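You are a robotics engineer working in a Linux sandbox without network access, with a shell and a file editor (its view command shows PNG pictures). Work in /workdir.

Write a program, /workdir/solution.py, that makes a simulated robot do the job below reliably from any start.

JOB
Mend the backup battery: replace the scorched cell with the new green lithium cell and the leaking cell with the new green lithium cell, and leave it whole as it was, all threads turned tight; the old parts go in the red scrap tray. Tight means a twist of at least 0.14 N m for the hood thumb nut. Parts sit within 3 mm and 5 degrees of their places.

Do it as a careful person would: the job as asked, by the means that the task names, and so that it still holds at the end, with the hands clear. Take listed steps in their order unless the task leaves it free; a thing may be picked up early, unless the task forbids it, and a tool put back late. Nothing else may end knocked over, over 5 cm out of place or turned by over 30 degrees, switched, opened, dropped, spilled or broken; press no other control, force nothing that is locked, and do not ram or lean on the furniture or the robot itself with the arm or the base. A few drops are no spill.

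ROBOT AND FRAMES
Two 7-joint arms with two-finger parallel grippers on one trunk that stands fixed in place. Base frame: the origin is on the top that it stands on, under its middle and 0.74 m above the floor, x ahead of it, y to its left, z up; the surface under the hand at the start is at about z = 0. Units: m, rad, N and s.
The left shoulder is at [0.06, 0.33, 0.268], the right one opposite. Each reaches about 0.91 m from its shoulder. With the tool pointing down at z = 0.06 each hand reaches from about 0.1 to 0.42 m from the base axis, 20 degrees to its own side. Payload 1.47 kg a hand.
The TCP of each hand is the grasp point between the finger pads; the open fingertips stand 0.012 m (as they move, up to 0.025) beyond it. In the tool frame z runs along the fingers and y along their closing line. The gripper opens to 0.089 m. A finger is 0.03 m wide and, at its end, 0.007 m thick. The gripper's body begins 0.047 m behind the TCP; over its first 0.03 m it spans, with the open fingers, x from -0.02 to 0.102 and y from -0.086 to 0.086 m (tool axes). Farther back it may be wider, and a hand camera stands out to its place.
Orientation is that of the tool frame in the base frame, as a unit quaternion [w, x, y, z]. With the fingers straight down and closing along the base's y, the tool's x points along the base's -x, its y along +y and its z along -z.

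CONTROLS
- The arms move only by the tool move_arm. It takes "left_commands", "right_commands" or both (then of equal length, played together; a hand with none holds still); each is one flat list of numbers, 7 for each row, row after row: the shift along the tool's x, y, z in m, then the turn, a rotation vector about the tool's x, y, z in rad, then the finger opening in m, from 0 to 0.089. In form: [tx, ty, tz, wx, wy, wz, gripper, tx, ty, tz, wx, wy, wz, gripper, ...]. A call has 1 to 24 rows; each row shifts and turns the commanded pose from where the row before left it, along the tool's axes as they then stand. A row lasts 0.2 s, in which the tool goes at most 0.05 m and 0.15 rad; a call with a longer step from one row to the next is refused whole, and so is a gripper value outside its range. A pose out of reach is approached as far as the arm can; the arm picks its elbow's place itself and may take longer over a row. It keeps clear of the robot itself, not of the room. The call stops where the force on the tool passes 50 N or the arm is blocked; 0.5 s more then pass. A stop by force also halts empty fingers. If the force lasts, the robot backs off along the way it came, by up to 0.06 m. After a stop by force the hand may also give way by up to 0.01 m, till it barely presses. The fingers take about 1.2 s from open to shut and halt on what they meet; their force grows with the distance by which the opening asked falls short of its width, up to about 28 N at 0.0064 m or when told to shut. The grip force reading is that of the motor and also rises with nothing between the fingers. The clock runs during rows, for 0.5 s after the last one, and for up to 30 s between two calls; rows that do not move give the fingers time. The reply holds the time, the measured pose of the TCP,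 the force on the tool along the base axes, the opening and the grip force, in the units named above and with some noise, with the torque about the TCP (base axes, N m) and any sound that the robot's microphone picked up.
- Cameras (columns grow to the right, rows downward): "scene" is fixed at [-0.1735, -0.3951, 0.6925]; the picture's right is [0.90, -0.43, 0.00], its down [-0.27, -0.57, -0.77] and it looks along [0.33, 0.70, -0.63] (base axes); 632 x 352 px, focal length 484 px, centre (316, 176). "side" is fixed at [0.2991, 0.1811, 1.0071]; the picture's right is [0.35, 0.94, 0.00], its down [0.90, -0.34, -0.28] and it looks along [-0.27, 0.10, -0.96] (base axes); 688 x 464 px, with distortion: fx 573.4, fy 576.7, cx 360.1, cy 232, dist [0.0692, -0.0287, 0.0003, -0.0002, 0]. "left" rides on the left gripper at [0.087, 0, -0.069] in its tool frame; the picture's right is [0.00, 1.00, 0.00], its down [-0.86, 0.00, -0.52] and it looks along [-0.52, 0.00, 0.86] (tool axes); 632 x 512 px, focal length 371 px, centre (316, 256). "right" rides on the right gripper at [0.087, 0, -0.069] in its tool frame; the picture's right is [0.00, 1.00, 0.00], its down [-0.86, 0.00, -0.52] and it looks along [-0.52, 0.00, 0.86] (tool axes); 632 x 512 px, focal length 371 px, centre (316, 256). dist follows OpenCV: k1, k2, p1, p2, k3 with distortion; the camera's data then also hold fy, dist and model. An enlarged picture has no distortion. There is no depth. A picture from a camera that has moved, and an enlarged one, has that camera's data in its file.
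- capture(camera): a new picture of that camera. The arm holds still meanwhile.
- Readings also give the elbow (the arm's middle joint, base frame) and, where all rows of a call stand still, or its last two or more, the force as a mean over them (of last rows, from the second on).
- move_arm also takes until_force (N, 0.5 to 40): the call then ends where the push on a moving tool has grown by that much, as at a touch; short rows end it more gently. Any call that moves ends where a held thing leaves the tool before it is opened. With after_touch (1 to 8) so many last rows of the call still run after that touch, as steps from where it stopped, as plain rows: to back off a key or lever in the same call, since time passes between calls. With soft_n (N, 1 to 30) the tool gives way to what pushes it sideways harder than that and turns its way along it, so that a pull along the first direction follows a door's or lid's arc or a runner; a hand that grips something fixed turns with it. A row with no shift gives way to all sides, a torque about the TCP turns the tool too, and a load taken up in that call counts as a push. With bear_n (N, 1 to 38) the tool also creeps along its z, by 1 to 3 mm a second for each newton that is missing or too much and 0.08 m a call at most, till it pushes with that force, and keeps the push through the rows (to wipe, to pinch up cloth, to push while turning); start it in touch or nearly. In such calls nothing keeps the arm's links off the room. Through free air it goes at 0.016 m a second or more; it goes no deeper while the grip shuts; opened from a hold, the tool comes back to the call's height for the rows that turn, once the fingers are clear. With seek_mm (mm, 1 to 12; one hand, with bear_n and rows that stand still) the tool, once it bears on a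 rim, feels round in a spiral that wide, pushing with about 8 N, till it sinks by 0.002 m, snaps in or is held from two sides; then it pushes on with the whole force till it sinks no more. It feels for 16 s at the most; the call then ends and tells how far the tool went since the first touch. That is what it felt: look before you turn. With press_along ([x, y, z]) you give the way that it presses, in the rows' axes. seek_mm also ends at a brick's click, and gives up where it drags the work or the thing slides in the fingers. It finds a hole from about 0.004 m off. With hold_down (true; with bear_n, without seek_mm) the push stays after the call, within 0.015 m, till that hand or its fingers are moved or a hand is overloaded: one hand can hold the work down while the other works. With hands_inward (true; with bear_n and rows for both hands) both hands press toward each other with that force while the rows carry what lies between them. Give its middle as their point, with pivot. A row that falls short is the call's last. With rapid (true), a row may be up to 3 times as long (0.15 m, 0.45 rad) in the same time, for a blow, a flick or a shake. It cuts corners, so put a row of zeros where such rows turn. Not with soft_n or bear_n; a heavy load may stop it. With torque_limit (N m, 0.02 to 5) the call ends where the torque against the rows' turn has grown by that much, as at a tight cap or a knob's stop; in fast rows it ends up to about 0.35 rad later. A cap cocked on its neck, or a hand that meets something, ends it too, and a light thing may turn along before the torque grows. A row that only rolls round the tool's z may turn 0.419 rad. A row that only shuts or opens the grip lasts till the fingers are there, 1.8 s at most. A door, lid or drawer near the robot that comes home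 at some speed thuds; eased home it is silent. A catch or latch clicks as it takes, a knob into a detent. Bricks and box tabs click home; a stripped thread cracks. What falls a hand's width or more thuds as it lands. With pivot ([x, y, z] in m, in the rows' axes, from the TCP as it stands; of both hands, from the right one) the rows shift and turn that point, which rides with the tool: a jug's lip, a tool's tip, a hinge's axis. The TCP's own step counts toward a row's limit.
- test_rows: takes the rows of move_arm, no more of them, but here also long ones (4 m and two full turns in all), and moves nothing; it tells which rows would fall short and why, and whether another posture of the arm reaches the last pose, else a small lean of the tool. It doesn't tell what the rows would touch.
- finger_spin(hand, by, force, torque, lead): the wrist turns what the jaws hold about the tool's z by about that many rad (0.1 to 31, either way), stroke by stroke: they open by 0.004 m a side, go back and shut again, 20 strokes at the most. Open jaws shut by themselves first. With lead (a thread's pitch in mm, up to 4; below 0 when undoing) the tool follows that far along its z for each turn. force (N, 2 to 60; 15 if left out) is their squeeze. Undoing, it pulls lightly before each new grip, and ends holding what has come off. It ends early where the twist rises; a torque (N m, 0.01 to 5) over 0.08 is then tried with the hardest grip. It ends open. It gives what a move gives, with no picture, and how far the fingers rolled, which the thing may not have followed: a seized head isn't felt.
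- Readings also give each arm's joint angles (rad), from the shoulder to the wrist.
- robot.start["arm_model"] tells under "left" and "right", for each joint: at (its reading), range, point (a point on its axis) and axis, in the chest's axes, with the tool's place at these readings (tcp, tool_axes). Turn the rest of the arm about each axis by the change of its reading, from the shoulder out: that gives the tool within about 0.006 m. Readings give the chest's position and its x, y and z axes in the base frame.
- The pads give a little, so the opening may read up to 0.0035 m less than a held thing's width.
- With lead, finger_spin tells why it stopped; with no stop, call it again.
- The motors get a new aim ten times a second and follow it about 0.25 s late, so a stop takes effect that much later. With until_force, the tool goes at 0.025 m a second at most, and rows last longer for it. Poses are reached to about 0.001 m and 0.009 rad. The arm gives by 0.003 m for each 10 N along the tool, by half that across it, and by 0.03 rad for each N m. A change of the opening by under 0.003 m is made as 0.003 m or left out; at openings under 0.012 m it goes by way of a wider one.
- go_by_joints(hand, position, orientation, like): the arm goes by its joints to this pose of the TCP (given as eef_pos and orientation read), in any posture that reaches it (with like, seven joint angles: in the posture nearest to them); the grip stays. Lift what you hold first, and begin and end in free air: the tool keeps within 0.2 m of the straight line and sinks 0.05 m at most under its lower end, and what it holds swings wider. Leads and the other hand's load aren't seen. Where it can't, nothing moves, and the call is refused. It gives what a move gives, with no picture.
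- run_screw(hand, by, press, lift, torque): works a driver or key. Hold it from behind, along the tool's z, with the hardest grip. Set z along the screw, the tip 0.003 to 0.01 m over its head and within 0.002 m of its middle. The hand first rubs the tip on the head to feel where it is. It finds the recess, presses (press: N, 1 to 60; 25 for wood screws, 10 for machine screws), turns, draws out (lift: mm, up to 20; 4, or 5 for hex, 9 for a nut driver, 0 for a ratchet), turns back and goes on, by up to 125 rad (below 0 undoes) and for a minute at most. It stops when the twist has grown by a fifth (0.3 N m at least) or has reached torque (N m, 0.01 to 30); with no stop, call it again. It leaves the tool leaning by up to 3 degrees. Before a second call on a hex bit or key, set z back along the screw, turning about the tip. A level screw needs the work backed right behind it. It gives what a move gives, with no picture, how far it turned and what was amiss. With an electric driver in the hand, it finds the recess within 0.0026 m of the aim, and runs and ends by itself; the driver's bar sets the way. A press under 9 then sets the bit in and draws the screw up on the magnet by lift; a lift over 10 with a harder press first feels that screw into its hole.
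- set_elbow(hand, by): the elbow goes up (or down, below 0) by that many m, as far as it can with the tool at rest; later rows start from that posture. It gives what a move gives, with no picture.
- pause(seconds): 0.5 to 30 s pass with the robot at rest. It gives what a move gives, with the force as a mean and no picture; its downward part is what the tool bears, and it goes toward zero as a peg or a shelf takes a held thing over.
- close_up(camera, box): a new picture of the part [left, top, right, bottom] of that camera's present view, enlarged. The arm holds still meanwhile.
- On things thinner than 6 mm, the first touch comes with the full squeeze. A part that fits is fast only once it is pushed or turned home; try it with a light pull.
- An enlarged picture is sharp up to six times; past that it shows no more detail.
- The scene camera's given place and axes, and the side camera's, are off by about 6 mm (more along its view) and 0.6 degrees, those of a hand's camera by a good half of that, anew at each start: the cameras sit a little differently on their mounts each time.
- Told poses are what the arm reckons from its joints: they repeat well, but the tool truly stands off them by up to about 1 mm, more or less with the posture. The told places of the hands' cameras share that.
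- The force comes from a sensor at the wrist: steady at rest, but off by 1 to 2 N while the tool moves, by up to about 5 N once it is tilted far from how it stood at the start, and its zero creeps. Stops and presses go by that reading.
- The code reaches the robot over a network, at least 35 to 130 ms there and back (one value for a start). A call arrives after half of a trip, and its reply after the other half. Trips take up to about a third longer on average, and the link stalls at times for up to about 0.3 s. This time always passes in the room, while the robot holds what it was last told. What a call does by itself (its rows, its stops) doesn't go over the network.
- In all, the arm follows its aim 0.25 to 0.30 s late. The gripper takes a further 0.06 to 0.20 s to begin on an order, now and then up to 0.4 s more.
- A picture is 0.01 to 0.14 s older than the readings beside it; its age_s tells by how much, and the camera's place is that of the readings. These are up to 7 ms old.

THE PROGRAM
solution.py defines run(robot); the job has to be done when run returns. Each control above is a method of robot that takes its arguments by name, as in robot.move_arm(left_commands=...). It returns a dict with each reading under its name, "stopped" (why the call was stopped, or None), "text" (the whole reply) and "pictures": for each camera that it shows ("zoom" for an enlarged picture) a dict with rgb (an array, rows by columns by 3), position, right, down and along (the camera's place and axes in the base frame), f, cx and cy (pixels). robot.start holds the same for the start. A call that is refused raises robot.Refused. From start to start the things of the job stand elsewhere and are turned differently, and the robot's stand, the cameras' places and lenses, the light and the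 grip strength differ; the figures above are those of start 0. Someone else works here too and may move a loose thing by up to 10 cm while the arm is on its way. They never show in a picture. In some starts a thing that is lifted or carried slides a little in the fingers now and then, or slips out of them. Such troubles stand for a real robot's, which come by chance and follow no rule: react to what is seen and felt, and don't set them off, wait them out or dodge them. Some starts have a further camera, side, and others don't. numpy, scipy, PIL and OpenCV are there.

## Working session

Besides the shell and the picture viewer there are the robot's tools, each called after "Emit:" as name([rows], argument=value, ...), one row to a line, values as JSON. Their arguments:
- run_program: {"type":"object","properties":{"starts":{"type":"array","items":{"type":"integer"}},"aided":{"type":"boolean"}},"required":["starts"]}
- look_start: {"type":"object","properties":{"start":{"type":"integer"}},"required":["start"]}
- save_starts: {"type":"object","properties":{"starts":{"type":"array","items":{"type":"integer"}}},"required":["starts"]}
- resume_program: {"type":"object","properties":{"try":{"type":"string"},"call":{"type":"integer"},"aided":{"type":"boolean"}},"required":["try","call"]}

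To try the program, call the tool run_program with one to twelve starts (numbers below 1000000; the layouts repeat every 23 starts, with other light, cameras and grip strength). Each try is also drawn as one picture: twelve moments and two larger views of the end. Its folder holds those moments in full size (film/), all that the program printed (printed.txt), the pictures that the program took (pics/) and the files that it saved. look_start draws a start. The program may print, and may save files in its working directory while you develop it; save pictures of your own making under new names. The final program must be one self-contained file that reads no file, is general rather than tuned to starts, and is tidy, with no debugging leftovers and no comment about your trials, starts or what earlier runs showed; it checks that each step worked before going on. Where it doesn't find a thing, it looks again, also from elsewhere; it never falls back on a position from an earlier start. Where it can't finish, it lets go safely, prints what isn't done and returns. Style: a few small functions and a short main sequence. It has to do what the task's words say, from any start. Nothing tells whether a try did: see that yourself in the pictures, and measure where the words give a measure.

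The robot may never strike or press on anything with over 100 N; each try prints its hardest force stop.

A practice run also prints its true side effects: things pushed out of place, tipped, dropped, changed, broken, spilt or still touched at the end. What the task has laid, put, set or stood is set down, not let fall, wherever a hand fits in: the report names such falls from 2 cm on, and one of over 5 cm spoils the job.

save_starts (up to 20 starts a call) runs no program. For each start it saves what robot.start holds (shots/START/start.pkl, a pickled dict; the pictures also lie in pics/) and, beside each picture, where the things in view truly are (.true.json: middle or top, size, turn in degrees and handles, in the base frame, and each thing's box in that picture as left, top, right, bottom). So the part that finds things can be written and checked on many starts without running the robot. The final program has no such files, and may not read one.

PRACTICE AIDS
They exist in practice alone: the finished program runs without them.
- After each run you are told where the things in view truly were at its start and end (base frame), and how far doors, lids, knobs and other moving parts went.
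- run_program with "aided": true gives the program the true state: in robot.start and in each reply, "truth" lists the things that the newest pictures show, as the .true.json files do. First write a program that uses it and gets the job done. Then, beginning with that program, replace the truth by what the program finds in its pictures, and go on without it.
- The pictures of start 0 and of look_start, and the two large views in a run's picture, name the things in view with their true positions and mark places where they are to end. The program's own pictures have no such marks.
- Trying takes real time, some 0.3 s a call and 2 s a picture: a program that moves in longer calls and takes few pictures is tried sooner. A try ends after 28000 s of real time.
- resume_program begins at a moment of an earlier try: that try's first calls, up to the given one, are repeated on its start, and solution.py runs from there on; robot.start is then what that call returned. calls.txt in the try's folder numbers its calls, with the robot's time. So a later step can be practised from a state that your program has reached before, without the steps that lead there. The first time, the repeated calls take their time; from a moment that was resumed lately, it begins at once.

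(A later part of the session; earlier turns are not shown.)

```bash
cd /workdir && wc src/*.py && ls runs | tail -5 && cat src/a_motion.py src/b_vision.py
```

```text
  199   896  7660 src/a_motion.py
  238  1468 11875 src/b_vision.py
  350  2568 21819 src/c_room.py
  343  2124 18414 src/d_work.py
  418  2108 18514 src/e_job.py
 1548  9164 78282 total
072_start757
072_start758
072_start759
072_start762
072_start768
import contextlib
import functools
import itertools

import cv2
import numpy as np
from scipy.ndimage import maximum_filter1d
from scipy.optimize import least_squares
from scipy.spatial import ConvexHull
from scipy.spatial.transform import Rotation

SHOULDER, MAST = np.array([0.06, 0.33]), np.zeros(2)
ROOMY = 0.20
WIDE, HIGH, MOST_ROLL = 0.089, 0.34, 2.65
DOWN = np.diag([-1.0, 1.0, -1.0, 1.0])
inv, norm = np.linalg.inv, np.linalg.norm


class Trouble(Exception):
    """A step did not work."""


class OutOfReach(Trouble):
    """The hand cannot get at a part."""


def shift(x=0.0, y=0.0, z=0.0):
    pose = np.eye(4)
    pose[:3, 3] = x, y, z
    return pose


def turn(x=0.0, y=0.0, z=0.0):
    pose = np.eye(4)
    pose[:3, :3] = Rotation.from_rotvec([x, y, z]).as_matrix()
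    return pose


def from_step(step):
    return shift(*step[:3]) @ turn(*step[3:6])


def to_step(pose):
    return np.r_[pose[:3, 3], Rotation.from_matrix(pose[:3, :3]).as_rotvec()]


def apply(pose, points):
    return points @ pose[:3, :3].T + pose[:3, 3]


def yaw_of(pose):
    return np.arctan2(-pose[..., 0, 1], pose[..., 1, 1])


def tool_pose(position, yaw, tilt=0.0):
    """Fingers down, camera looking along yaw; a positive tilt lowers the camera's side."""
    return shift(*position) @ turn(z=yaw) @ turn(y=-tilt) @ DOWN


def bearing(point):
    return np.arctan2(point[..., 1] - SHOULDER[1], point[..., 0] - SHOULDER[0])


def radius(point, centre=SHOULDER):
    return norm(point[..., :2] - centre, axis=-1)


def outward(pose, distance):
    """The pose moved away from the arm's column."""
    return shift(*(pose[:2, 3] - SHOULDER) * max(0, distance) / radius(pose[:3, 3])) @ pose


def wrist(pose):
    return pose[..., :3, 3] - 0.3 * pose[..., :3, 2]


def wrist_roll(pose):
    """The hand's yaw against the arm's bearing; the wrist cannot pass through zero."""
    return (bearing(wrist(pose)) - yaw_of(pose)) % (2 * np.pi)


def awkwardness(pose):
    """How far the wrist is rolled from its middle; far more where it comes too near the arm's column."""
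    too_near = radius(wrist(pose)) < 0.12 + 0.18 * norm(pose[..., :2, 2], axis=-1)
    return abs(wrist_roll(pose) - np.pi) + 10 * too_near


def spins(pose, count):
    return [pose @ turn(z=2 * np.pi * k / count) for k in range(count)]


def route(start, goal, height):
    """Poses up to that height, round the mast and the arm's column, and down to the goal."""
    def keep_off(point, ends, room):
        for centre in (MAST, SHOULDER):
            least = min(room, *(radius(np.array(ends), centre) + 3 * length * np.array([t, 1 - t])))
            point = centre + (point - centre) * max(1, least / radius(point, centre))
        return point

    wrists, tips = [wrist(start)[:2], wrist(goal)[:2]], [start[:2, 3], goal[:2, 3]]
    leans = [turn(z=-yaw_of(pose)) @ shift(*-pose[:3, 3]) @ pose for pose in (start, goal)]
    lean, length = to_step(inv(leans[0]) @ leans[1]), norm(wrists[1] - wrists[0])
    count = int(max(length / 0.05, abs(wrist_roll(goal) - wrist_roll(start)) / 0.5, norm(lean) / 0.3)) + 1
    poses = []
    for t in np.linspace(0, 1, count + 1):
        point = keep_off((1 - t) * wrists[0] + t * wrists[1], wrists, ROOMY)
        yaw = bearing(point) - (1 - t) * wrist_roll(start) - t * wrist_roll(goal)
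        attitude = turn(z=yaw) @ leans[0] @ from_step(t * lean)
        poses.append(shift(*keep_off(point - wrist(attitude)[:2], tips, 0.16), height) @ attitude)
    return poses + [goal]


class Arm:
    """Moves one arm to absolute poses and keeps track of its commanded pose."""

    def __init__(self, robot, side):
        self.robot, self.side, self.reply = robot, side, robot.start
        self.aim, self.opening = self.pose(), WIDE

    def read(self, name):
        return np.array(self.reply[f"{self.side}_{name}"])

    def pose(self):
        w, x, y, z = self.read("orientation")
        return from_step(np.r_[self.read("eef_pos"), Rotation.from_quat([x, y, z, w]).as_rotvec()])

    def commands(self, steps):
        return {f"{self.side}_commands": [float(v) for step in steps for v in (*step, self.opening)]}

    def send(self, steps, trust=0.0, **limits):
        """Plays rows; returns why they stopped, or None."""
        for first in range(0, len(steps), 24):
            self.reply = self.robot.move_arm(**self.commands(steps[first:first + 24]), **limits)
            for step in steps[first:first + 24]:
                self.aim = self.aim @ from_step(step)
            miss = to_step(inv(self.aim) @ self.pose())
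            if self.reply["stopped"] or norm(miss[:3]) > 0.006:
                self.aim = self.pose()
                return self.reply["stopped"] or "out of reach"
            self.aim = self.aim @ from_step(trust * miss)
        return None

    def move(self, poses, pace=0.045, trust=0.4, **limits):
        steps, here = [], self.aim
        for pose in poses:
            whole = to_step(inv(here) @ pose)
            count = int(max(norm(whole[:3]) / pace, norm(whole[3:]) / 0.14)) + 1
            back = turn(*-whole[3:] / count)[:3, :3]
            steps += [np.r_[np.linalg.matrix_power(back, k) @ whole[:3], whole[3:]] / count for k in range(count)]
            here = pose
        return self.send(steps, trust, **limits)

    def reaches(self, poses):
        steps = [to_step(inv(a) @ b) for a, b in zip([self.aim] + poses, poses)]
        return "every row is in reach" in self.robot.test_rows(**self.commands(steps))["text"]

    def fingers(self, opening):
        self.opening = opening
        self.send([np.zeros(6)])
        return float(self.read("gripper_width"))

    def straighten(self):
        """Brings the elbow back up over the line from the shoulder to the hand."""
        if abs(np.sin(self.read("joint angles")[2])) > 0.5:
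            self.reply = self.robot.set_elbow(hand=self.side, by=0.3)

    def take_posture(self, pose, joints):
        """Goes to the pose in the posture nearest to these angles, if there is a way; needs free air round the hand."""
        x, y, z, w = Rotation.from_matrix(pose[:3, :3]).as_quat().tolist()
        with contextlib.suppress(self.robot.Refused):
            self.reply = self.robot.go_by_joints(hand=self.side, position=pose[:3, 3].tolist(), orientation=[w, x, y, z],
                                                 like=list(map(float, joints)))
            self.aim = self.pose()

    def twisted(self):
        joints = self.read("joint angles")
        return abs(joints[0]) > 2 or abs(joints[2]) > 1.2 or abs(joints[4]) > 2 or joints[5] < 0

    def unfold(self):
        """Goes up, away from the shoulder, and turns a wound-up wrist or a twisted shoulder back."""
        for height, room in ((0.17, 0), (HIGH, 0.18)):
            self.move([outward(shift(z=max(0, height - self.aim[2, 3])) @ self.aim, room - radius(self.aim[:3, 3]))])
        wound, rest = self.read("joint angles")[6], tool_pose((0.25, 0.45, 0.38), np.pi)
        if abs(wound) > 2.2:
            self.move([self.aim @ turn(z=0.4 * wound)])
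        if self.twisted():
            self.move(route(self.aim, rest, 0.38))
            self.take_posture(rest, [-0.56, -0.8, 0, 2.3, 0, 1.6, -0.56])

    def swing_aside(self):
        """Leans the elbow to the side on which the folded arm can pass its own column."""
        joints = self.read("joint angles")
        if joints[2] > -0.1:
            self.take_posture(self.aim, joints + (joints[2] + 0.3) * np.array([0.7, 0, -1, 0, -1, 0, 0.7]))

    def felt(self):
        """Mean force and torque at rest."""
        self.send([np.zeros(6)] * 2)
        return np.r_[self.read("contact_force"), self.read("ft_torque")]


# Colour classes: least and greatest log(red/green), log(green/blue) and log brightness.
COLOURS = {
    "wood": ((0.11, 0.245, -2.0), (0.23, 0.415, 2.0)),
    "grey": ((-0.08, -0.04, -0.45), (0.10, 0.20, 2.0)),
    "dark": ((-0.20, -0.15, -5.0), (0.20, 0.22, -0.4)),
    "black": ((-0.3, -0.3, -5.0), (0.5, 0.7, -0.35)),
    "green": ((-2.0, 0.18, -3.0), (-0.12, 1.0, 2.0)),
    "red": ((0.45, -0.25, -3.0), (2.5, 0.35, 2.0)),
    "brass": ((0.05, 0.55, -3.0), (0.75, 2.0, 2.0)),
    "blue": ((-2.5, -2.0, -3.0), (-0.09, 0.11, 2.0)),
    "stain": ((0.05, 0.08, -5.0), (2.5, 2.0, -0.45)),
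}
WOOD = np.array([0.17, 0.33, 0.0], np.float32)
BINS, UP = 8, (0, 0, 1)
rng = np.random.default_rng(0)


def marks_at(points, tangents, normals, colour=None, bulge=0.0):
    """Rows of place, direction, facing, outline offset and picture layer (-1 for an edge)."""
    layer = BINS + list(COLOURS).index(colour) if colour else -1
    return np.hstack([*np.broadcast_arrays(points, tangents, normals), np.full((len(points), 2), (bulge, layer))])


def circle(size, z=0.0, colour=None, wall=False, count=24):
    angles = np.arange(count) * 2 * np.pi / count
    out = np.c_[np.cos(angles), np.sin(angles), 0 * angles]
    return marks_at(out * size + (0, 0, z), np.cross(UP, out), out if wall else UP, colour)


def line(a, b, colour=None, bulge=0.0, count=12):
    return marks_at(np.linspace(a, b, count + 2)[1:-1], np.subtract(b, a), UP, colour, bulge)


def rectangle(length, width, z=0.0, colour=None):
    corners = np.array([(1, 1, 2), (1, -1, 2), (-1, -1, 2), (-1, 1, 2)]) * (length, width, z) / 2
    return np.vstack([line(a, b, colour, count=int(6 + 70 * norm(a - b))) for a, b in zip(corners, np.roll(corners, 1, 0))])


def walls(size, top, bottom, colour=None):
    return np.vstack([line((0, 0, top), (0, 0, bottom), colour, bulge, 8) for bulge in (size, -size)])


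def bands(size, heights, colour=None, count=12):
    return np.vstack([circle(size, z, colour, True, count) for z in heights])


def moved(marks, *offset):
    return marks + np.r_[offset, np.zeros(8)]


def face(length, width, colour, pose):
    """The marks of a plain rectangular face at that pose."""
    marks = np.vstack([rectangle(length, width), rectangle(length - 0.004, width - 0.004, colour=colour)])
    return np.c_[apply(pose, marks[:, :3]), marks[:, 3:6] @ pose[:3, :3].T, marks[:, 6:9] @ pose[:3, :3].T, marks[:, 9:]]


def beneath(*marks):
    return np.vstack(marks) * np.where(np.arange(11) == 8, -1, 1)


def pair(marks, spacing):
    return np.vstack([moved(marks, x, 0, 0) for x in (-spacing, spacing)])


def box(low, high, step=0.006):
    """Points on the faces of a box."""
    axes = [np.linspace(a, b, int(abs(b - a) / step) + 2) for a, b in zip(low, high)]
    points = np.stack(np.meshgrid(*axes), -1).reshape(-1, 3)
    return points[(np.isclose(points, low) | np.isclose(points, high)).any(1)]


def finger_reach(opening):
    return np.interp(opening, [0.02, 0.04, 0.055, 0.07, WIDE], [0.0253, 0.0243, 0.0221, 0.0189, 0.0125])


def finger_boxes(opening):
    tip = finger_reach(opening)
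    return [box((-0.015, side * (opening / 2 + inner), tip - back), (0.015, side * (opening / 2 + outer), tip - front))
            for side in (-1, 1)
            for inner, outer, front, back in ((0, 0.007, 0, 0.022), (0, 0.013, 0.022, 0.06), (0.005, 0.042, 0.045, 0.075))]


@functools.cache
def hand_points(opening):
    """Points on the fingers, their knuckles, the gripper's body, the camera and the wrist."""
    knuckles = 0.052 + 0.38 * opening
    return np.vstack([*finger_boxes(opening), box((-0.02, -knuckles, -0.077), (0.02, knuckles, -0.04)),
                      box((-0.02, -0.055, -0.077), (0.04, 0.055, -0.047)), box((0.04, -0.023, -0.105), (0.118, 0.023, -0.052)),
                      box((-0.06, -0.048, -0.33), (0.048, 0.048, -0.077), 0.015)])


@functools.cache
def hand_corners(opening):
    return hand_points(opening)[ConvexHull(hand_points(opening)).vertices]


def chroma(rgb):
    light = np.log(cv2.GaussianBlur(rgb.astype(np.float32), (0, 0), 1.0) + 6)
    return cv2.transform(light, np.array([(1, -1, 0), (0, 1, -1), (0, 1, 0)], np.float32))


def edge_layers(rgb):
    """How clearly an edge of each direction runs through each pixel, from 0 to 1."""
    smooth = cv2.GaussianBlur(rgb.astype(np.float32), (0, 0), 0.9)
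    gx, gy = (cv2.Sobel(smooth, -1, *order) / 8 for order in ((1, 0), (0, 1)))
    xx, xy, yy = (cv2.transform(a * b, np.ones((1, 3))) for a, b in ((gx, gx), (gx, gy), (gy, gy)))
    nearby = cv2.blur(cv2.dilate(xx + yy, np.ones((5, 5))), (5, 5)) + (1.5 + 0.025 * smooth[..., 1]) ** 2
    angles = np.arange(BINS, dtype=np.float32) * np.float32(2 * np.pi / BINS)
    layers = [np.maximum((xx - yy) * np.cos(a) + 2 * xy * np.sin(a), 0) / nearby for a in angles]
    return [0.8 * layer + 0.6 * cv2.GaussianBlur(layer, (0, 0), 3) for layer in layers]


class View:
    """A picture of the hand's camera, as layers of edges and colours; these are 0 only where the view is blocked."""
    mount, calibrated, FULL = np.eye(4), False, 180

    def __init__(self, picture, wood, hidden=()):
        self.told = shift(*picture["position"])
        self.told[:3, :3] = np.c_[picture["right"], picture["down"], picture["along"]]
        self.focal, self.centre = float(picture["f"]), np.float32([picture["cx"], picture["cy"]]) - 0.5
        self.rgb, self.cast = picture["rgb"], wood - WOOD
        colour = chroma(self.rgb) - self.cast
        masks = {name: cv2.inRange(colour, *limits) / np.float32(255) for name, limits in COLOURS.items()}
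        masks["brass"][self.rgb[..., 0] > 250] = 1
        masks = [cv2.blur(mask, (3, 3)) for mask in masks.values()]
        self.layers = np.array([np.uint8(1.5 + View.FULL * layer) for layer in edge_layers(self.rgb) + masks])
        blind = np.pad(np.zeros(np.subtract(colour.shape[:2], 4), np.uint8), 2, constant_values=1)
        for points in hidden:
            cv2.fillConvexPoly(blind, cv2.convexHull(self.project(points).astype(np.int32)), 1)
        self.layers[:, cv2.dilate(blind, np.ones((5, 5))) > 0] = 0

    def shows(self, colour):
        return np.uint8(self.layers[BINS + list(COLOURS).index(colour)] > View.FULL / 2)

    def pixels(self, x, y, z):
        scale = self.focal / np.maximum(z, 0.005)
        return x * scale + self.centre[0], y * scale + self.centre[1]

    def project(self, points):
        return np.stack(self.pixels(*np.moveaxis(apply(inv(self.told @ View.mount), points), -1, 0)), -1)

    def sample(self, points):
        """The colours at these points; NaN where the view is blocked."""
        colour = np.where(self.layers[0, ..., None], chroma(self.rgb) - self.cast, np.nan)
        pixels = np.float32(self.project(points)[None])
        return cv2.remap(colour, pixels, None, cv2.INTER_LINEAR, borderMode=cv2.BORDER_REPLICATE)[0]

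    def match(self, marks, poses):
        """How well each mark shows at each pose, and how much it counts there."""
        seen, marks = np.float32(inv(self.told @ View.mount) @ poses)[:, :3].swapaxes(0, 1), np.float32(marks.T)
        point, tangent, normal = (seen[..., :3] @ marks[i:i + 3] for i in (0, 3, 6))
        point += seen[..., 3:]
        across = point[[1, 2, 0]] * tangent[[2, 0, 1]] - point[[2, 0, 1]] * tangent[[1, 2, 0]]
        height, width = self.layers.shape[1:]
        column, row = self.pixels(*point + across * (marks[9] / norm(across, axis=0)))
        direction = np.int32(np.arctan2(across[1], across[0]) * (BINS / np.pi) + BINS + 0.5) % BINS
        row = row.clip(0, height - 1) + height * np.where(marks[10] < 0, np.float32(direction), marks[10])
        value = cv2.remap(self.layers.reshape(-1, width), column.clip(0, width - 1), row, cv2.INTER_LINEAR)
        facing = (-3 * (normal * point).sum(0) / norm(point, axis=0)).clip(np.float32(marks[9] != 0), 1)
        return (np.float32(value) - 1) / View.FULL, facing * (value > 0)


def wood_colour(pictures):
    """The colour of the bare bench, which tells the camera's colour cast."""
    views, ground = [View(picture, WOOD, hidden) for picture, hidden in pictures], box((0.1, -0.3, 0), (0.4, 0.55, 0), 0.01)
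    rough = np.nanmedian(np.vstack([view.sample(ground) for view in views]), 0)
    pixels = np.vstack([chroma(view.rgb)[::4, ::4].reshape(-1, 3) for view in views])
    return np.median(pixels[(abs(pixels - rough)[:, :2] < 0.13).all(1)], 0)


def score(marks, views, poses):
    """Geometric mean of how well the edges and each of the colours show, for each pose."""
    layers = np.unique(marks[:, 10])
    groups = np.float32(marks[:, 10:] == layers)
    shown, counted = 0, 0.04 * len(views) * groups.sum(0)
    for view in views:
        value, weight = view.match(marks, poses)
        shown, counted = shown + (value * weight) @ groups, counted + weight @ groups
    shares = np.where(layers < 0, 1, groups.sum(0) / max(1, (marks[:, 10] >= 0).sum()))
    return np.exp(np.log(0.03 + shown / counted) @ shares / shares.sum())


def novelty(marks, views, earlier, poses):
    """The score, less what the same marks scored in earlier views, if there are any."""
    return score(marks, views, poses) - (score(marks, earlier, poses) if earlier else 0)


def best_of(marks, views, poses, count, earlier=()):
    scores = np.concatenate([novelty(marks, views, earlier, poses[i:i + 200]) for i in range(0, len(poses), 200)])
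    return np.argsort(-scores)[:count]


def fit(marks, views, guess, spread, tries=600):
    """The best pose within the spread (shifts and turns in the guess's axes) and its score."""
    def poses(steps):
        result = np.tile(np.eye(4), (len(steps), 1, 1))
        result[:, :3, 3], result[:, :3, :3] = steps[:, :3], Rotation.from_rotvec(steps[:, 3:]).as_matrix()
        return guess @ result

    spread = np.array(spread)
    steps = rng.uniform(-1, 1, (tries, 6)) * rng.uniform(0, 1, (tries, 1)) ** 0.5 * spread
    steps[0] = 0
    steps = steps[best_of(marks, views, poses(steps), 40)]
    scores = score(marks, views, poses(steps))
    for _ in range(150):
        a, b, leader = steps[rng.permutation(40)], steps[rng.permutation(40)], np.argsort(-scores)[rng.integers(8, size=40)]
        trial = (steps + rng.uniform(0.3, 1, (40, 1)) * (steps[leader] - steps) + 0.6 * (a - b)).clip(-spread, spread)
        fresh = score(marks, views, poses(trial))
        steps[fresh > scores], scores = trial[fresh > scores], np.maximum(fresh, scores)
        if np.ptp(scores) < 0.001:
            break
    return poses(steps)[scores.argmax()], scores.max()


def calibrate(views, nuts):
    """Finds how the camera sits on its mount, from two nuts seen in many views; returns the pose of the battery under them."""
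    values = np.r_[np.zeros(6), np.ravel(nuts)]
    for reach in (0.014, 0.004):
        View.mount, sights = from_step(values), []
        for view, i in itertools.product(views, (6, 9)):
            pose, quality = fit(NUT, [view], shift(*values[i:i + 3]), [reach] * 3 + [0] * 3, 2500)
            if quality > 0.55:
                sights.append((view, i, view.project(pose[:3, 3])))

        def misses(trial):
            View.mount = from_step(trial)
            pixels = [view.project(trial[i:i + 3]) - pixel for view, i, pixel in sights]
            return np.r_[np.ravel(pixels) / 0.4, trial[:6] / 0.006, (trial[8::3] - NUT_TOP) / 0.0006]

        values = least_squares(misses, values, x_scale=0.001, loss="soft_l1").x
    if len(sights) < 8 or np.percentile(abs(misses(values)), 80) > 2.5:
        raise Trouble("the views of the battery do not agree")
    View.calibrated = True
    note("calibrated", len(sights), values[:6] * 1000, np.percentile(abs(misses(values)), [50, 80, 100]), norm(values[6:8] - values[9:11]))
    first, second = values[6:8], values[9:11]
    return shift(*(first + second) / 2) @ turn(z=np.arctan2(*(second - first)[::-1]))
```

```bash
cd /workdir && cat src/c_room.py
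```

```text
# The parts, each in its own frame: origin in the middle of its top, x along its length.
STUD, NUT_TOP, SOCKETS, PITCH, THREAD = 0.074, 0.107, (-0.045, -0.015, 0.015, 0.045), 0.0008, 0.005
NUT = np.vstack([circle(0.0109, count=32), circle(0.0024, count=32), circle(0.007, colour="brass", count=12),
                 bands(0.0109, [0, -0.009], count=24), bands(0.0105, [-0.0045], "brass"), walls(0.0109, 0, -0.009),
                 beneath(circle(0.0109, -0.009, count=32), circle(0.0058, -0.013, count=12), circle(0.0024, -0.013, count=32),
                         circle(0.0085, -0.009, "brass", count=12))])
HOOD = np.vstack([rectangle(0.176, 0.052), pair(circle(0.003, count=10), STUD), rectangle(0.168, 0.044, colour="grey"),
                  beneath(rectangle(0.176, 0.052, -0.023), pair(circle(0.003, -0.002, count=10), STUD),
                          rectangle(0.14, 0.02, -0.002, "grey"))])
BOARD = np.vstack([rectangle(0.168, 0.038), pair(circle(0.005, 0.0144, count=16), STUD),
                   rectangle(0.16, 0.032, colour="red"), circle(0.006, 0.012, "dark", count=8),
                   beneath(rectangle(0.168, 0.038, -0.0016), rectangle(0.16, 0.032, -0.0016, "red"),
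                           *(pair(circle(0.004, -0.002, count=12), x) for x in SOCKETS[2:]))])
CELL_TOP = np.vstack([circle(0.0072, -0.0006), circle(0.0036, count=12)])
CELL = np.vstack([CELL_TOP, walls(0.0092, -0.001, -0.065), bands(0.0092, [-0.0008, -0.065])])
PLUS_END = np.vstack([bands(0.0092, [-0.003, -0.0085]), bands(0.0092, [-0.0018], "green"), bands(0.0092, [-0.0058], "black")])
NEW_CELL = np.vstack([CELL, PLUS_END, bands(0.0092, [-0.012, -0.028, -0.044, -0.061], "green")])
OLD_CELL = np.vstack([CELL, circle(0.0082, -0.0008, "green", count=12), bands(0.0092, [-0.053, -0.061], "green"),
                      bands(0.0092, [-0.005, -0.02, -0.04], "stain")])
BASE = np.vstack([rectangle(0.176, 0.064, 0.008), rectangle(0.168, 0.058, 0.008, "dark")])
STUDS = pair(np.vstack([walls(0.0025, NUT_TOP, 0.095), circle(0.0023, NUT_TOP, count=10)]), STUD)
TRAY = np.vstack([rectangle(0.11, 0.13), rectangle(0.09, 0.11, -0.01, "red")])
HOLDER = np.vstack([rectangle(0.1, 0.06, -0.014), pair(circle(0.0125, count=16), 0.024), rectangle(0.09, 0.03, -0.014, "dark")])
TERMINAL = np.vstack([face(0.015, 0.034, "green", shift()),
                      *(moved(circle(0.0018, count=6), 0, y, 0) for y in np.arange(-2.5, 3) * 0.005),
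                      *(face(height, width, "green", side @ shift(x, 0, z) @ turn(y=np.pi / 2)) for side in spins(shift(), 2)
                        for height, width, x, z in ((0.014, 0.034, 0.0075, -0.007), (0.008, 0.032, 0.004, -0.018)))])


def block(length, width, bottom, top=0.0):
    return box((-length / 2, -width / 2, bottom), (length / 2, width / 2, top), 0.004)


# kind: marks, body, height of the grip, width between the fingers, depth to which it is threaded on or in
KINDS = {
    "nut": (NUT, [block(0.02, 0.02, -0.013)], 0.0005, 0.022, 0.008),
    "hood": (HOOD, [block(0.176, 0.052, -0.023)], -0.009, 0.052, 0.016),
    "board": (BOARD, [block(0.168, 0.038, -0.003), block(0.16, 0.02, 0, 0.015)], 0.0135, 0.022, 0.031),
    "new cell": (NEW_CELL, [block(0.016, 0.016, -0.065)], -0.011, 0.0184, 0.017),
    "old cell": (OLD_CELL, [block(0.016, 0.016, -0.065)], -0.011, 0.0184, 0.017),
    "battery": (BASE, [block(0.176, 0.064, 0, 0.008), block(0.12, 0.028, 0, 0.027), STUDS[:, :3]], 0.085, 0.052, 0),
    "terminal": (TERMINAL, [block(0.015, 0.034, -0.022)], -0.002, 0.034, 0),
    "tray": (TRAY, [block(0.11, 0.13, -0.026, -0.022), TRAY[TRAY[:, 10] < 0, :3]], 0, 0, 0),
    "holder": (HOLDER, [block(0.1, 0.06, -0.02, -0.014), block(0.072, 0.024, -0.02)], 0, 0, 0),
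}


class Part:
    """A thing of the job. Its seat is its pose in the battery, if it has one."""

    def __init__(self, kind, seat=None):
        self.kind, self.seat, self.mounted, self.lost = kind, seat, seat is not None, False
        self.pose = self.last = None
        self.marks, body, self.hold, self.width, self.entry = KINDS[kind]
        self.body = np.vstack(body)
        self.low, self.high = self.body.min(0), self.body.max(0)
        self.shape = kind.split()[-1]
        self.round, self.cell = self.shape in ("nut", "cell"), self.shape == "cell"
        self.long, self.small = kind in ("hood", "board"), self.round or kind == "terminal"
        self.centre, self.upright = (self.low + self.high) / 2, shift(z=-self.low[2])
        self.axis = np.eye(3)[np.argmax((self.high - self.low)[:2])]
        self.flipped = shift(z=self.high[2]) @ turn(y=np.pi)
        self.lying = shift(-self.centre[2], 0, self.width / 2 if self.round else self.high[0]) @ turn(y=np.pi / 2)
        self.rests = [self.upright] + {"cell": [shift(z=0.071), self.lying, self.lying], "nut": [self.lying, self.flipped],
                                       "terminal": [self.lying]}.get(self.shape, [self.flipped] * self.long)

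    def lose(self):
        self.pose, self.last, self.lost = None, self.pose, True

    def fallen(self):
        return self.lost and (self.long or self.small) and not self.mounted

    def middle(self, pose):
        return apply(pose, self.centre)

    def span(self, grip):
        """The width between the fingers in this grip: a part may also be held by its ends, its edges or a spacer."""
        size = self.high - self.low
        if abs(grip[1, 2]) > 0.7:
            return size[2]
        if grip[2, 2] > 0 and not self.round:
            return size[1]
        return 0.01 if self.kind == "board" and abs(inv(grip)[0, 3]) > 0.05 else self.width

    def tool_at(self, pose, grip):
        """The tool's pose with the part held there, raised a little if the hand would touch the bench."""
        tool = pose @ inv(grip)
        lowest = (tool[..., 2, :3] @ hand_corners(self.span(grip)).T).min(-1) + tool[..., 2, 3]
        tool[..., 2, 3] += np.clip(0.002 - lowest, 0, 0.017)
        return tool

    def covers(self, points, margin=0.0):
        inside = apply(inv(self.pose), points)
        return ((inside > self.low - margin) & (inside < self.high + margin)).all(-1)

    def spread(self, pose, sideways, upward, turning):
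        """The search range in the part's own axes, for a part that rests on something level."""
        level = abs(pose[2, :3])
        return np.r_[sideways + level * (upward - sideways), level * turning * (not self.round or level[2] < 0.5)]

    def tumbled(self, views, pose):
        """A part that fell may lie at a slant or the other way up; takes such a pose where it fits clearly better."""
        def refit(guess, spread):
            found, quality = fit(marks, views, guess, spread, 2000)
            note("   tumbled?", quality, found[:3, 2], apply(found, marks[:, :3])[:, 2].min() * 1000)
            return found, quality + 20 * min(0, apply(found, marks[:, :3])[:, 2].min() + 0.001)

        marks, slant = moved(self.marks, *-self.centre), 0.5 if self.cell or self.long else 1.6
        pose, best = pose @ shift(*self.centre), -1
        for flip in (0,) if self.cell else (0, np.pi):
            level = refit(pose @ turn(*self.axis * flip), self.spread(pose, 0.006, 0.014, 0.1))
            for (other, quality), gain in ((level, 0), (refit(level[0], (0.006, 0.006, 0.006, slant, slant, 0.1)), 0.04)):
                if quality > best + gain + 0.008 * flip:
                    pose, best = other, quality
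        return pose @ shift(*-self.centre), best


def grow(image, size):
    return cv2.dilate(image, cv2.getStructuringElement(cv2.MORPH_ELLIPSE, (2 * round(size) + 1,) * 2))


class Room:
    """Heights over the bench: space is free wherever a camera has seen bare wood through it, or low blue cloth."""
    CORNER, STEP, SHAPE, TALL = np.array([-0.1, -0.5]), 0.004, (190, 310), 0.3
    GRID = np.stack(np.indices(SHAPE), -1) * STEP + CORNER

    def __init__(self, views):
        self.heights, self.soft = np.full(self.SHAPE, self.TALL, np.float32), np.zeros(self.SHAPE, bool)
        for view in views:
            ground = cv2.morphologyEx(np.dstack([view.shows("wood"), view.shows("blue")]), cv2.MORPH_OPEN, np.ones((5, 5)))
            for z in np.arange(0, min(self.TALL, view.told[2, 3] - 0.05), 0.008):
                pixels = view.project(np.dstack([self.GRID, np.full(self.SHAPE, z)])).astype(np.float32)
                wood, cloth = np.moveaxis(cv2.remap(ground, pixels, None, cv2.INTER_NEAREST) > 0, 2, 0)
                self.heights[(wood | cloth & (z > 0.045)) & (self.heights > z)] = z
                self.soft |= cloth & (0 < z < 0.02)
        self.heights = cv2.morphologyEx(self.heights, cv2.MORPH_CLOSE, np.ones((3, 3)))
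        column = radius(self.GRID) < 0.085
        self.heights[column] = np.minimum(self.heights[column], 0.012)
        self.heights[-4:] = self.heights[radius(self.GRID, MAST) < 0.03] = 1.0

    def cells(self, points):
        index = np.round((points[..., :2] - self.CORNER) / self.STEP).astype(int).clip(0, np.subtract(self.SHAPE, 1))
        return index[..., 0], index[..., 1]

    def stamp(self, points, heights):
        np.maximum.at(heights, self.cells(points), points[:, 2])
        return heights

    def footprint(self, points, margin):
        return grow(self.stamp(points + (0, 0, 1), 0 * self.heights), margin / self.STEP) > 0

    def agreement(self, points, known, least):
        """Near 1 where these points fill a bump of the map that has bare wood or known parts round it."""
        around = self.footprint(points, 0.012) & ~self.footprint(points, 0.004)
        bare = (self.heights == 0) | self.footprint(known, 0.008)
        return (grow(self.heights, 2)[self.cells(points)] > 0).mean() * (least + (1 - least) * bare[around].mean())

    def guesses(self, part, count):
        """Random resting poses of a part on the bumps of the map, most of them near where it was last."""
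        places = self.GRID[(self.heights > 0) & (self.heights < 0.2) & (radius(self.GRID) < 0.62)]
        odds = 1 / (0.01 + radius(places, part.last[:2, 3]) ** 2) ** 1.5 if part.last is not None else np.ones(len(places))
        poses = np.tile(np.eye(4), (count, 1, 1))
        poses[:, :3, :3] = Rotation.from_rotvec(np.outer(rng.uniform(0, 2 * np.pi, count), UP)).as_matrix()
        poses[:, :2, 3] = rng.choice(places, count, p=odds / odds.sum()) + rng.uniform(-0.002, 0.002, (count, 2))
        return poses @ rng.choice(part.rests if part.lost or part.cell else [part.upright], count)

    def search(self, part, marks, views, earlier, possible):
        """Likely poses of a part on the bench, best first; a fallen part may also lie on something or lean on it."""
        poses = self.guesses(part, 120000 if part.small else 60000)
        if part.fallen():
            raised, leaning = self.guesses(part, 80000), self.guesses(part, 120000 if part.long else 40000)
            raised[:, 2, 3] += rng.uniform(0, self.heights[self.cells(raised[:, :3, 3])])
            slants, props = rng.uniform(-0.7, 0.7, (len(leaning), 3)), rng.uniform(part.low, part.high, (len(leaning), 1, 3))
            leaning[:, :3, :3] = leaning[:, :3, :3] @ Rotation.from_rotvec(slants * (1, 1, 0)).as_matrix()
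            leaning[:, :3, 3] -= (leaning[:, :3, :3] * props).sum(2)
            leaning[:, 2, 3] = -(leaning[:, 2, :3] @ box(part.low, part.high, 1).T).min(1)
            poses = np.vstack([poses, raised, leaning])
        poses, colours = poses[possible(part, poses)], marks[marks[:, 10] >= 0]
        poses = poses[best_of(colours[::len(colours) // 24], views, poses, 4000, earlier)]
        seeds = []
        for pose in poses[best_of(marks, views, poses, 1000, earlier)]:
            if len(seeds) < 10 and all(norm(pose[:3, 3] - seed[:3, 3]) > 0.015 for seed in seeds):
                seeds.append(pose)
        return seeds


class Bench:
    """What is known of the things on the bench."""

    def __init__(self):
        self.battery, self.tray, self.holder, self.terminal = map(Part, ("battery", "tray", "holder", "terminal"))
        self.nuts = [Part("nut", shift(x, 0, NUT_TOP)) for x in (-STUD, STUD)]
        self.hood, self.board = Part("hood", shift(z=0.094)), Part("board", shift(z=0.0766))
        self.cells = [Part("old cell", shift(x, 0, 0.075)) for x in SOCKETS]
        self.spares = [Part("new cell"), Part("new cell")]
        self.parts = [self.battery, self.tray, self.holder, self.hood, self.board, *self.nuts, *self.spares, *self.cells]
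        self.room = self.home = self.first_views = None

    def others(self, part):
        """The parts of known place, without this one and what is mounted on it."""
        return [other for other in self.parts
                if other.pose is not None and other is not part and not (other.mounted and part is self.battery)]

    def bodies(self, without):
        return np.vstack([np.zeros((1, 3)), *(apply(part.pose, part.body) for part in self.others(without))])

    def heights(self, without, margin=0.0):
        return grow(self.room.stamp(self.bodies(without), self.room.heights.copy()), margin / Room.STEP)

    def marks(self, part):
        if part is not self.battery:
            return part.marks
        nuts = [nut for nut in self.nuts if nut.mounted]
        covers = [cover for cover in (self.hood, self.board) if cover.mounted][:1]
        cells = [cell for cell in self.cells + self.spares if cell.mounted and not covers]
        return np.vstack([BASE, *[STUDS] * (2 - len(nuts)), *(moved(top.marks, *top.seat[:3, 3]) for top in nuts + covers),
                          *(moved(CELL_TOP, *cell.seat[:3, 3]) for cell in cells)])

    def update(self, part, pose):
        part.pose = pose
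        for other in self.parts:
            if other.mounted and part is self.battery:
                other.pose = pose @ other.seat

    def overlap(self, points, poses, margin, without):
        """How far the points would have to rise to be clear, at each of these poses."""
        heights, placed = self.heights(without, margin), (apply(pose, points) for pose in poses)
        return np.array([(heights[self.room.cells(there)] - there[:, 2]).max() for there in placed])

    def fits(self, part, pose):
        """Whether a part has the bench to itself at that pose, also with the battery back in its place."""
        points, taken = apply(pose, part.body), self.heights(part, 0.008) > 0
        if self.home is not None:
            taken |= self.room.footprint(apply(self.home, self.battery.body), 0.012)
        return not taken[self.room.cells(points)].any()

    def free_poses(self, part, rest, grip):
        """Poses of a held part on the bare bench, the near, roomy and handy ones first."""
        if not -0.35 > (rest @ inv(grip))[2, 2] or abs((rest @ inv(grip))[2, 1]) > 0.1:
            return []
        bare = self.heights(part) == 0
        for lying in (other for other in self.others(part) if other.pose[2, 2] < 0.7):
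            bare &= ~self.room.footprint(apply(lying.pose, lying.body), 0.03)
        clear = cv2.distanceTransform(np.uint8(bare), cv2.DIST_L2, 3) * Room.STEP
        spots = Room.GRID[::3, ::3][(clear[::3, ::3] > 0.03) & (abs(radius(Room.GRID[::3, ::3]) - 0.33) < 0.13)]
        poses = np.array([shift(*spot) @ frame @ rest for frame in spins(turn(z=yaw_of(part.pose)), 16) for spot in spots])
        outline = box(part.low, part.high, 0.02) @ poses[:, :3, :3].swapaxes(1, 2) + poses[:, None, :3, 3]
        room = clear[self.room.cells(outline)].min(1)
        roll = awkwardness(poses @ inv(grip))
        cost = (norm(poses[:, :2, 3] - part.pose[:2, 3], axis=1) - 5 * np.minimum(room, 0.04) + 0.03 * roll
                + 2 * np.maximum(abs(radius(poses[:, :3, 3]) - 0.31) - 0.07, 0))
        return [poses[i] for i in np.argsort(cost) if room[i] > 0.012 and roll[i] < MOST_ROLL]

    def confirm(self, part, views, least, reach=0.008):
        """Refines a part's pose; tells whether it is still about where it was."""
        spread = part.spread(part.pose, reach, 0.002 if len(views) > 1 else 0.0005, 12 * reach)
        pose, quality = fit(self.marks(part), views, part.pose, spread)
        if quality < 0.65 and part.long and not part.mounted:
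            slid = fit(part.marks, views, pose, spread * (13, 0.5, 1, 0.3, 0.3, 0.3), 2000)
            pose, quality = slid if slid[1] > quality + 0.05 else (pose, quality)
        part.lost |= bool(0.3 < quality < 0.5 and part.entry and not part.cell and not part.mounted)
        if len(views) > 1 and part.fallen():
            pose, quality = part.tumbled(views, pose)
        if part.kind == "new cell" and pose[2, 2] < 0.5 and len(views) > 1:
            other = pose @ shift(z=-0.0325) @ turn(x=np.pi) @ shift(z=0.0325)
            other = fit(part.marks, views, other, part.spread(other, 0.012, 0.002, 0.1))[0]
            here, there = score(PLUS_END, views, np.array([pose, other]))
            note("polarity", here, there)
            pose = other if there > max(here, 0.3) else pose
        note("confirm", part.kind, quality, (pose - part.pose)[:3, 3] * 1000, pose[:3, 3], np.degrees(yaw_of(pose)))
        if not part.small and not part.mounted and radius(pose[:3, 3], part.pose[:2, 3]) > 0.003:
            least += 0.17
        if quality > least:
            self.update(part, pose)
        return quality > least

    def possible(self, part, poses):
        """Which of these poses keep the part's core out of the other parts; a fallen part may lie in or on the wider ones."""
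        core = part.centre + np.outer((-0.022, 0, 0.022) if part.cell else 0, UP)
        core = core @ poses[:, :3, :3].swapaxes(1, 2) + poses[:, None, :3, 3]
        inside = np.zeros(core.shape[:2], bool)
        for other in self.others(part):
            if other.small or not (other is self.holder or part.fallen()):
                inside |= other.covers(core, 0.003 + 0.004 * part.lost + 0.009 * (other.kind == part.kind == "nut"))
            elif other is self.battery and part.cell:
                floor = self.room.stamp(apply(other.pose, other.body), 0 * self.room.heights)
                inside |= core[..., 2] < floor[self.room.cells(core)] + 0.004
        return ~inside.any(1)

    def find(self, part, views, earlier, least):
        """Searches the bench for a part; with earlier views, only among what has changed since."""
        def merit(pose):
            agreement = self.room.agreement(apply(pose, part.body), known, 1 if earlier else 0.1 + 0.3 * part.lost)
            return novelty(marks, views, earlier, pose[None])[0] * agreement * self.possible(part, pose[None])[0]

        marks, reach, known = self.marks(part), 0.01 if part.small else 0.016, self.bodies(part)
        leaning = np.array([0.035, 0, 0.01, 0.4, 0.2, 0]) * (part.fallen() and part.long)
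        poses = [fit(marks, views, seed, np.maximum(part.spread(seed, reach, 0.003, 0.3), leaning), 300)[0]
                 for seed in self.room.search(part, marks, views, earlier, self.possible)]
        pose = max(poses, key=merit, default=None)
        note("find", part.kind, *["(%.0f %.0f %.0f up%.1f: %.2f)" % (*part.middle(p) * 1000, p[2, 2], merit(p)) for p in sorted(poses, key=merit)[::-1]])
        if poses and merit(pose) > least:
            reverse = part.last is not None and (pose[:3, :3] @ part.axis) @ (part.last[:3, :3] @ part.axis) < 0
            self.update(part, pose @ turn(z=np.pi * reverse))
            if not self.confirm(part, views, 0.28) and part.fallen():
                part.pose = None

    def check(self, part, views):
        """Refines the pose of a part from close views; it has to be where it is expected."""
        if not views or (part.mounted and not self.confirm(self.battery, views, 0.25)):
            raise Trouble("the battery is not where it was")
        if not self.confirm(part, views, 0.25 if part is self.battery else 0.33):
            part.mounted = False
            raise Trouble(f"the {part.kind} is not where it should be")

    def seated(self, part):
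        return part.mounted and norm((part.pose - self.battery.pose @ part.seat)[:3, 3]) < 0.003

    def check_seat(self, part, views):
        """Looks whether a part that seems loose sits on the battery after all."""
        seat = self.battery.pose @ part.seat
        pose, quality = fit(part.marks, views, seat, part.spread(seat, 0.006, 0.006, 0.05))
        note("in seat?", part.kind, quality, (pose - seat)[:3, 3] * 1000)
        if quality > 0.4:
            part.pose, part.mounted = pose, True

    def take_stock(self, views, parts):
        """Maps the bench anew and finds those of the parts that are loose."""
        self.room = Room(views)
        for part in parts:
            if part.seat is not None and not part.mounted and self.battery.pose is not None:
                self.check_seat(part, views)
        loose = [part for part in parts if not part.mounted]
        for part in loose:
            if part.pose is not None and not self.confirm(part, views, 0.42 if part.fallen() else 0.33):
                part.lose()
        for part in loose:
            plain = 0.2 if part is self.battery else 0.28 + part.lost * (0.05 if part.small else 0.14)
            for earlier, least in [(self.first_views, 0.17)] * (part.lost and part is not self.terminal) + [((), plain)]:
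                if part.pose is None:
                    self.find(part, views, earlier, least)
            if self.battery.pose is None:
                raise Trouble("the battery is not to be seen")
        for part in filter(Part.fallen, self.others(None)):
            near = self.room.soft & self.room.footprint(apply(part.pose, part.body), 0.04)
            self.room.heights[near] = np.minimum(self.room.heights[near], 0.001)
        self.room.heights[self.room.footprint(self.bodies(None), 0.012)] = 0
        self.first_views = self.first_views or views[:10]
```

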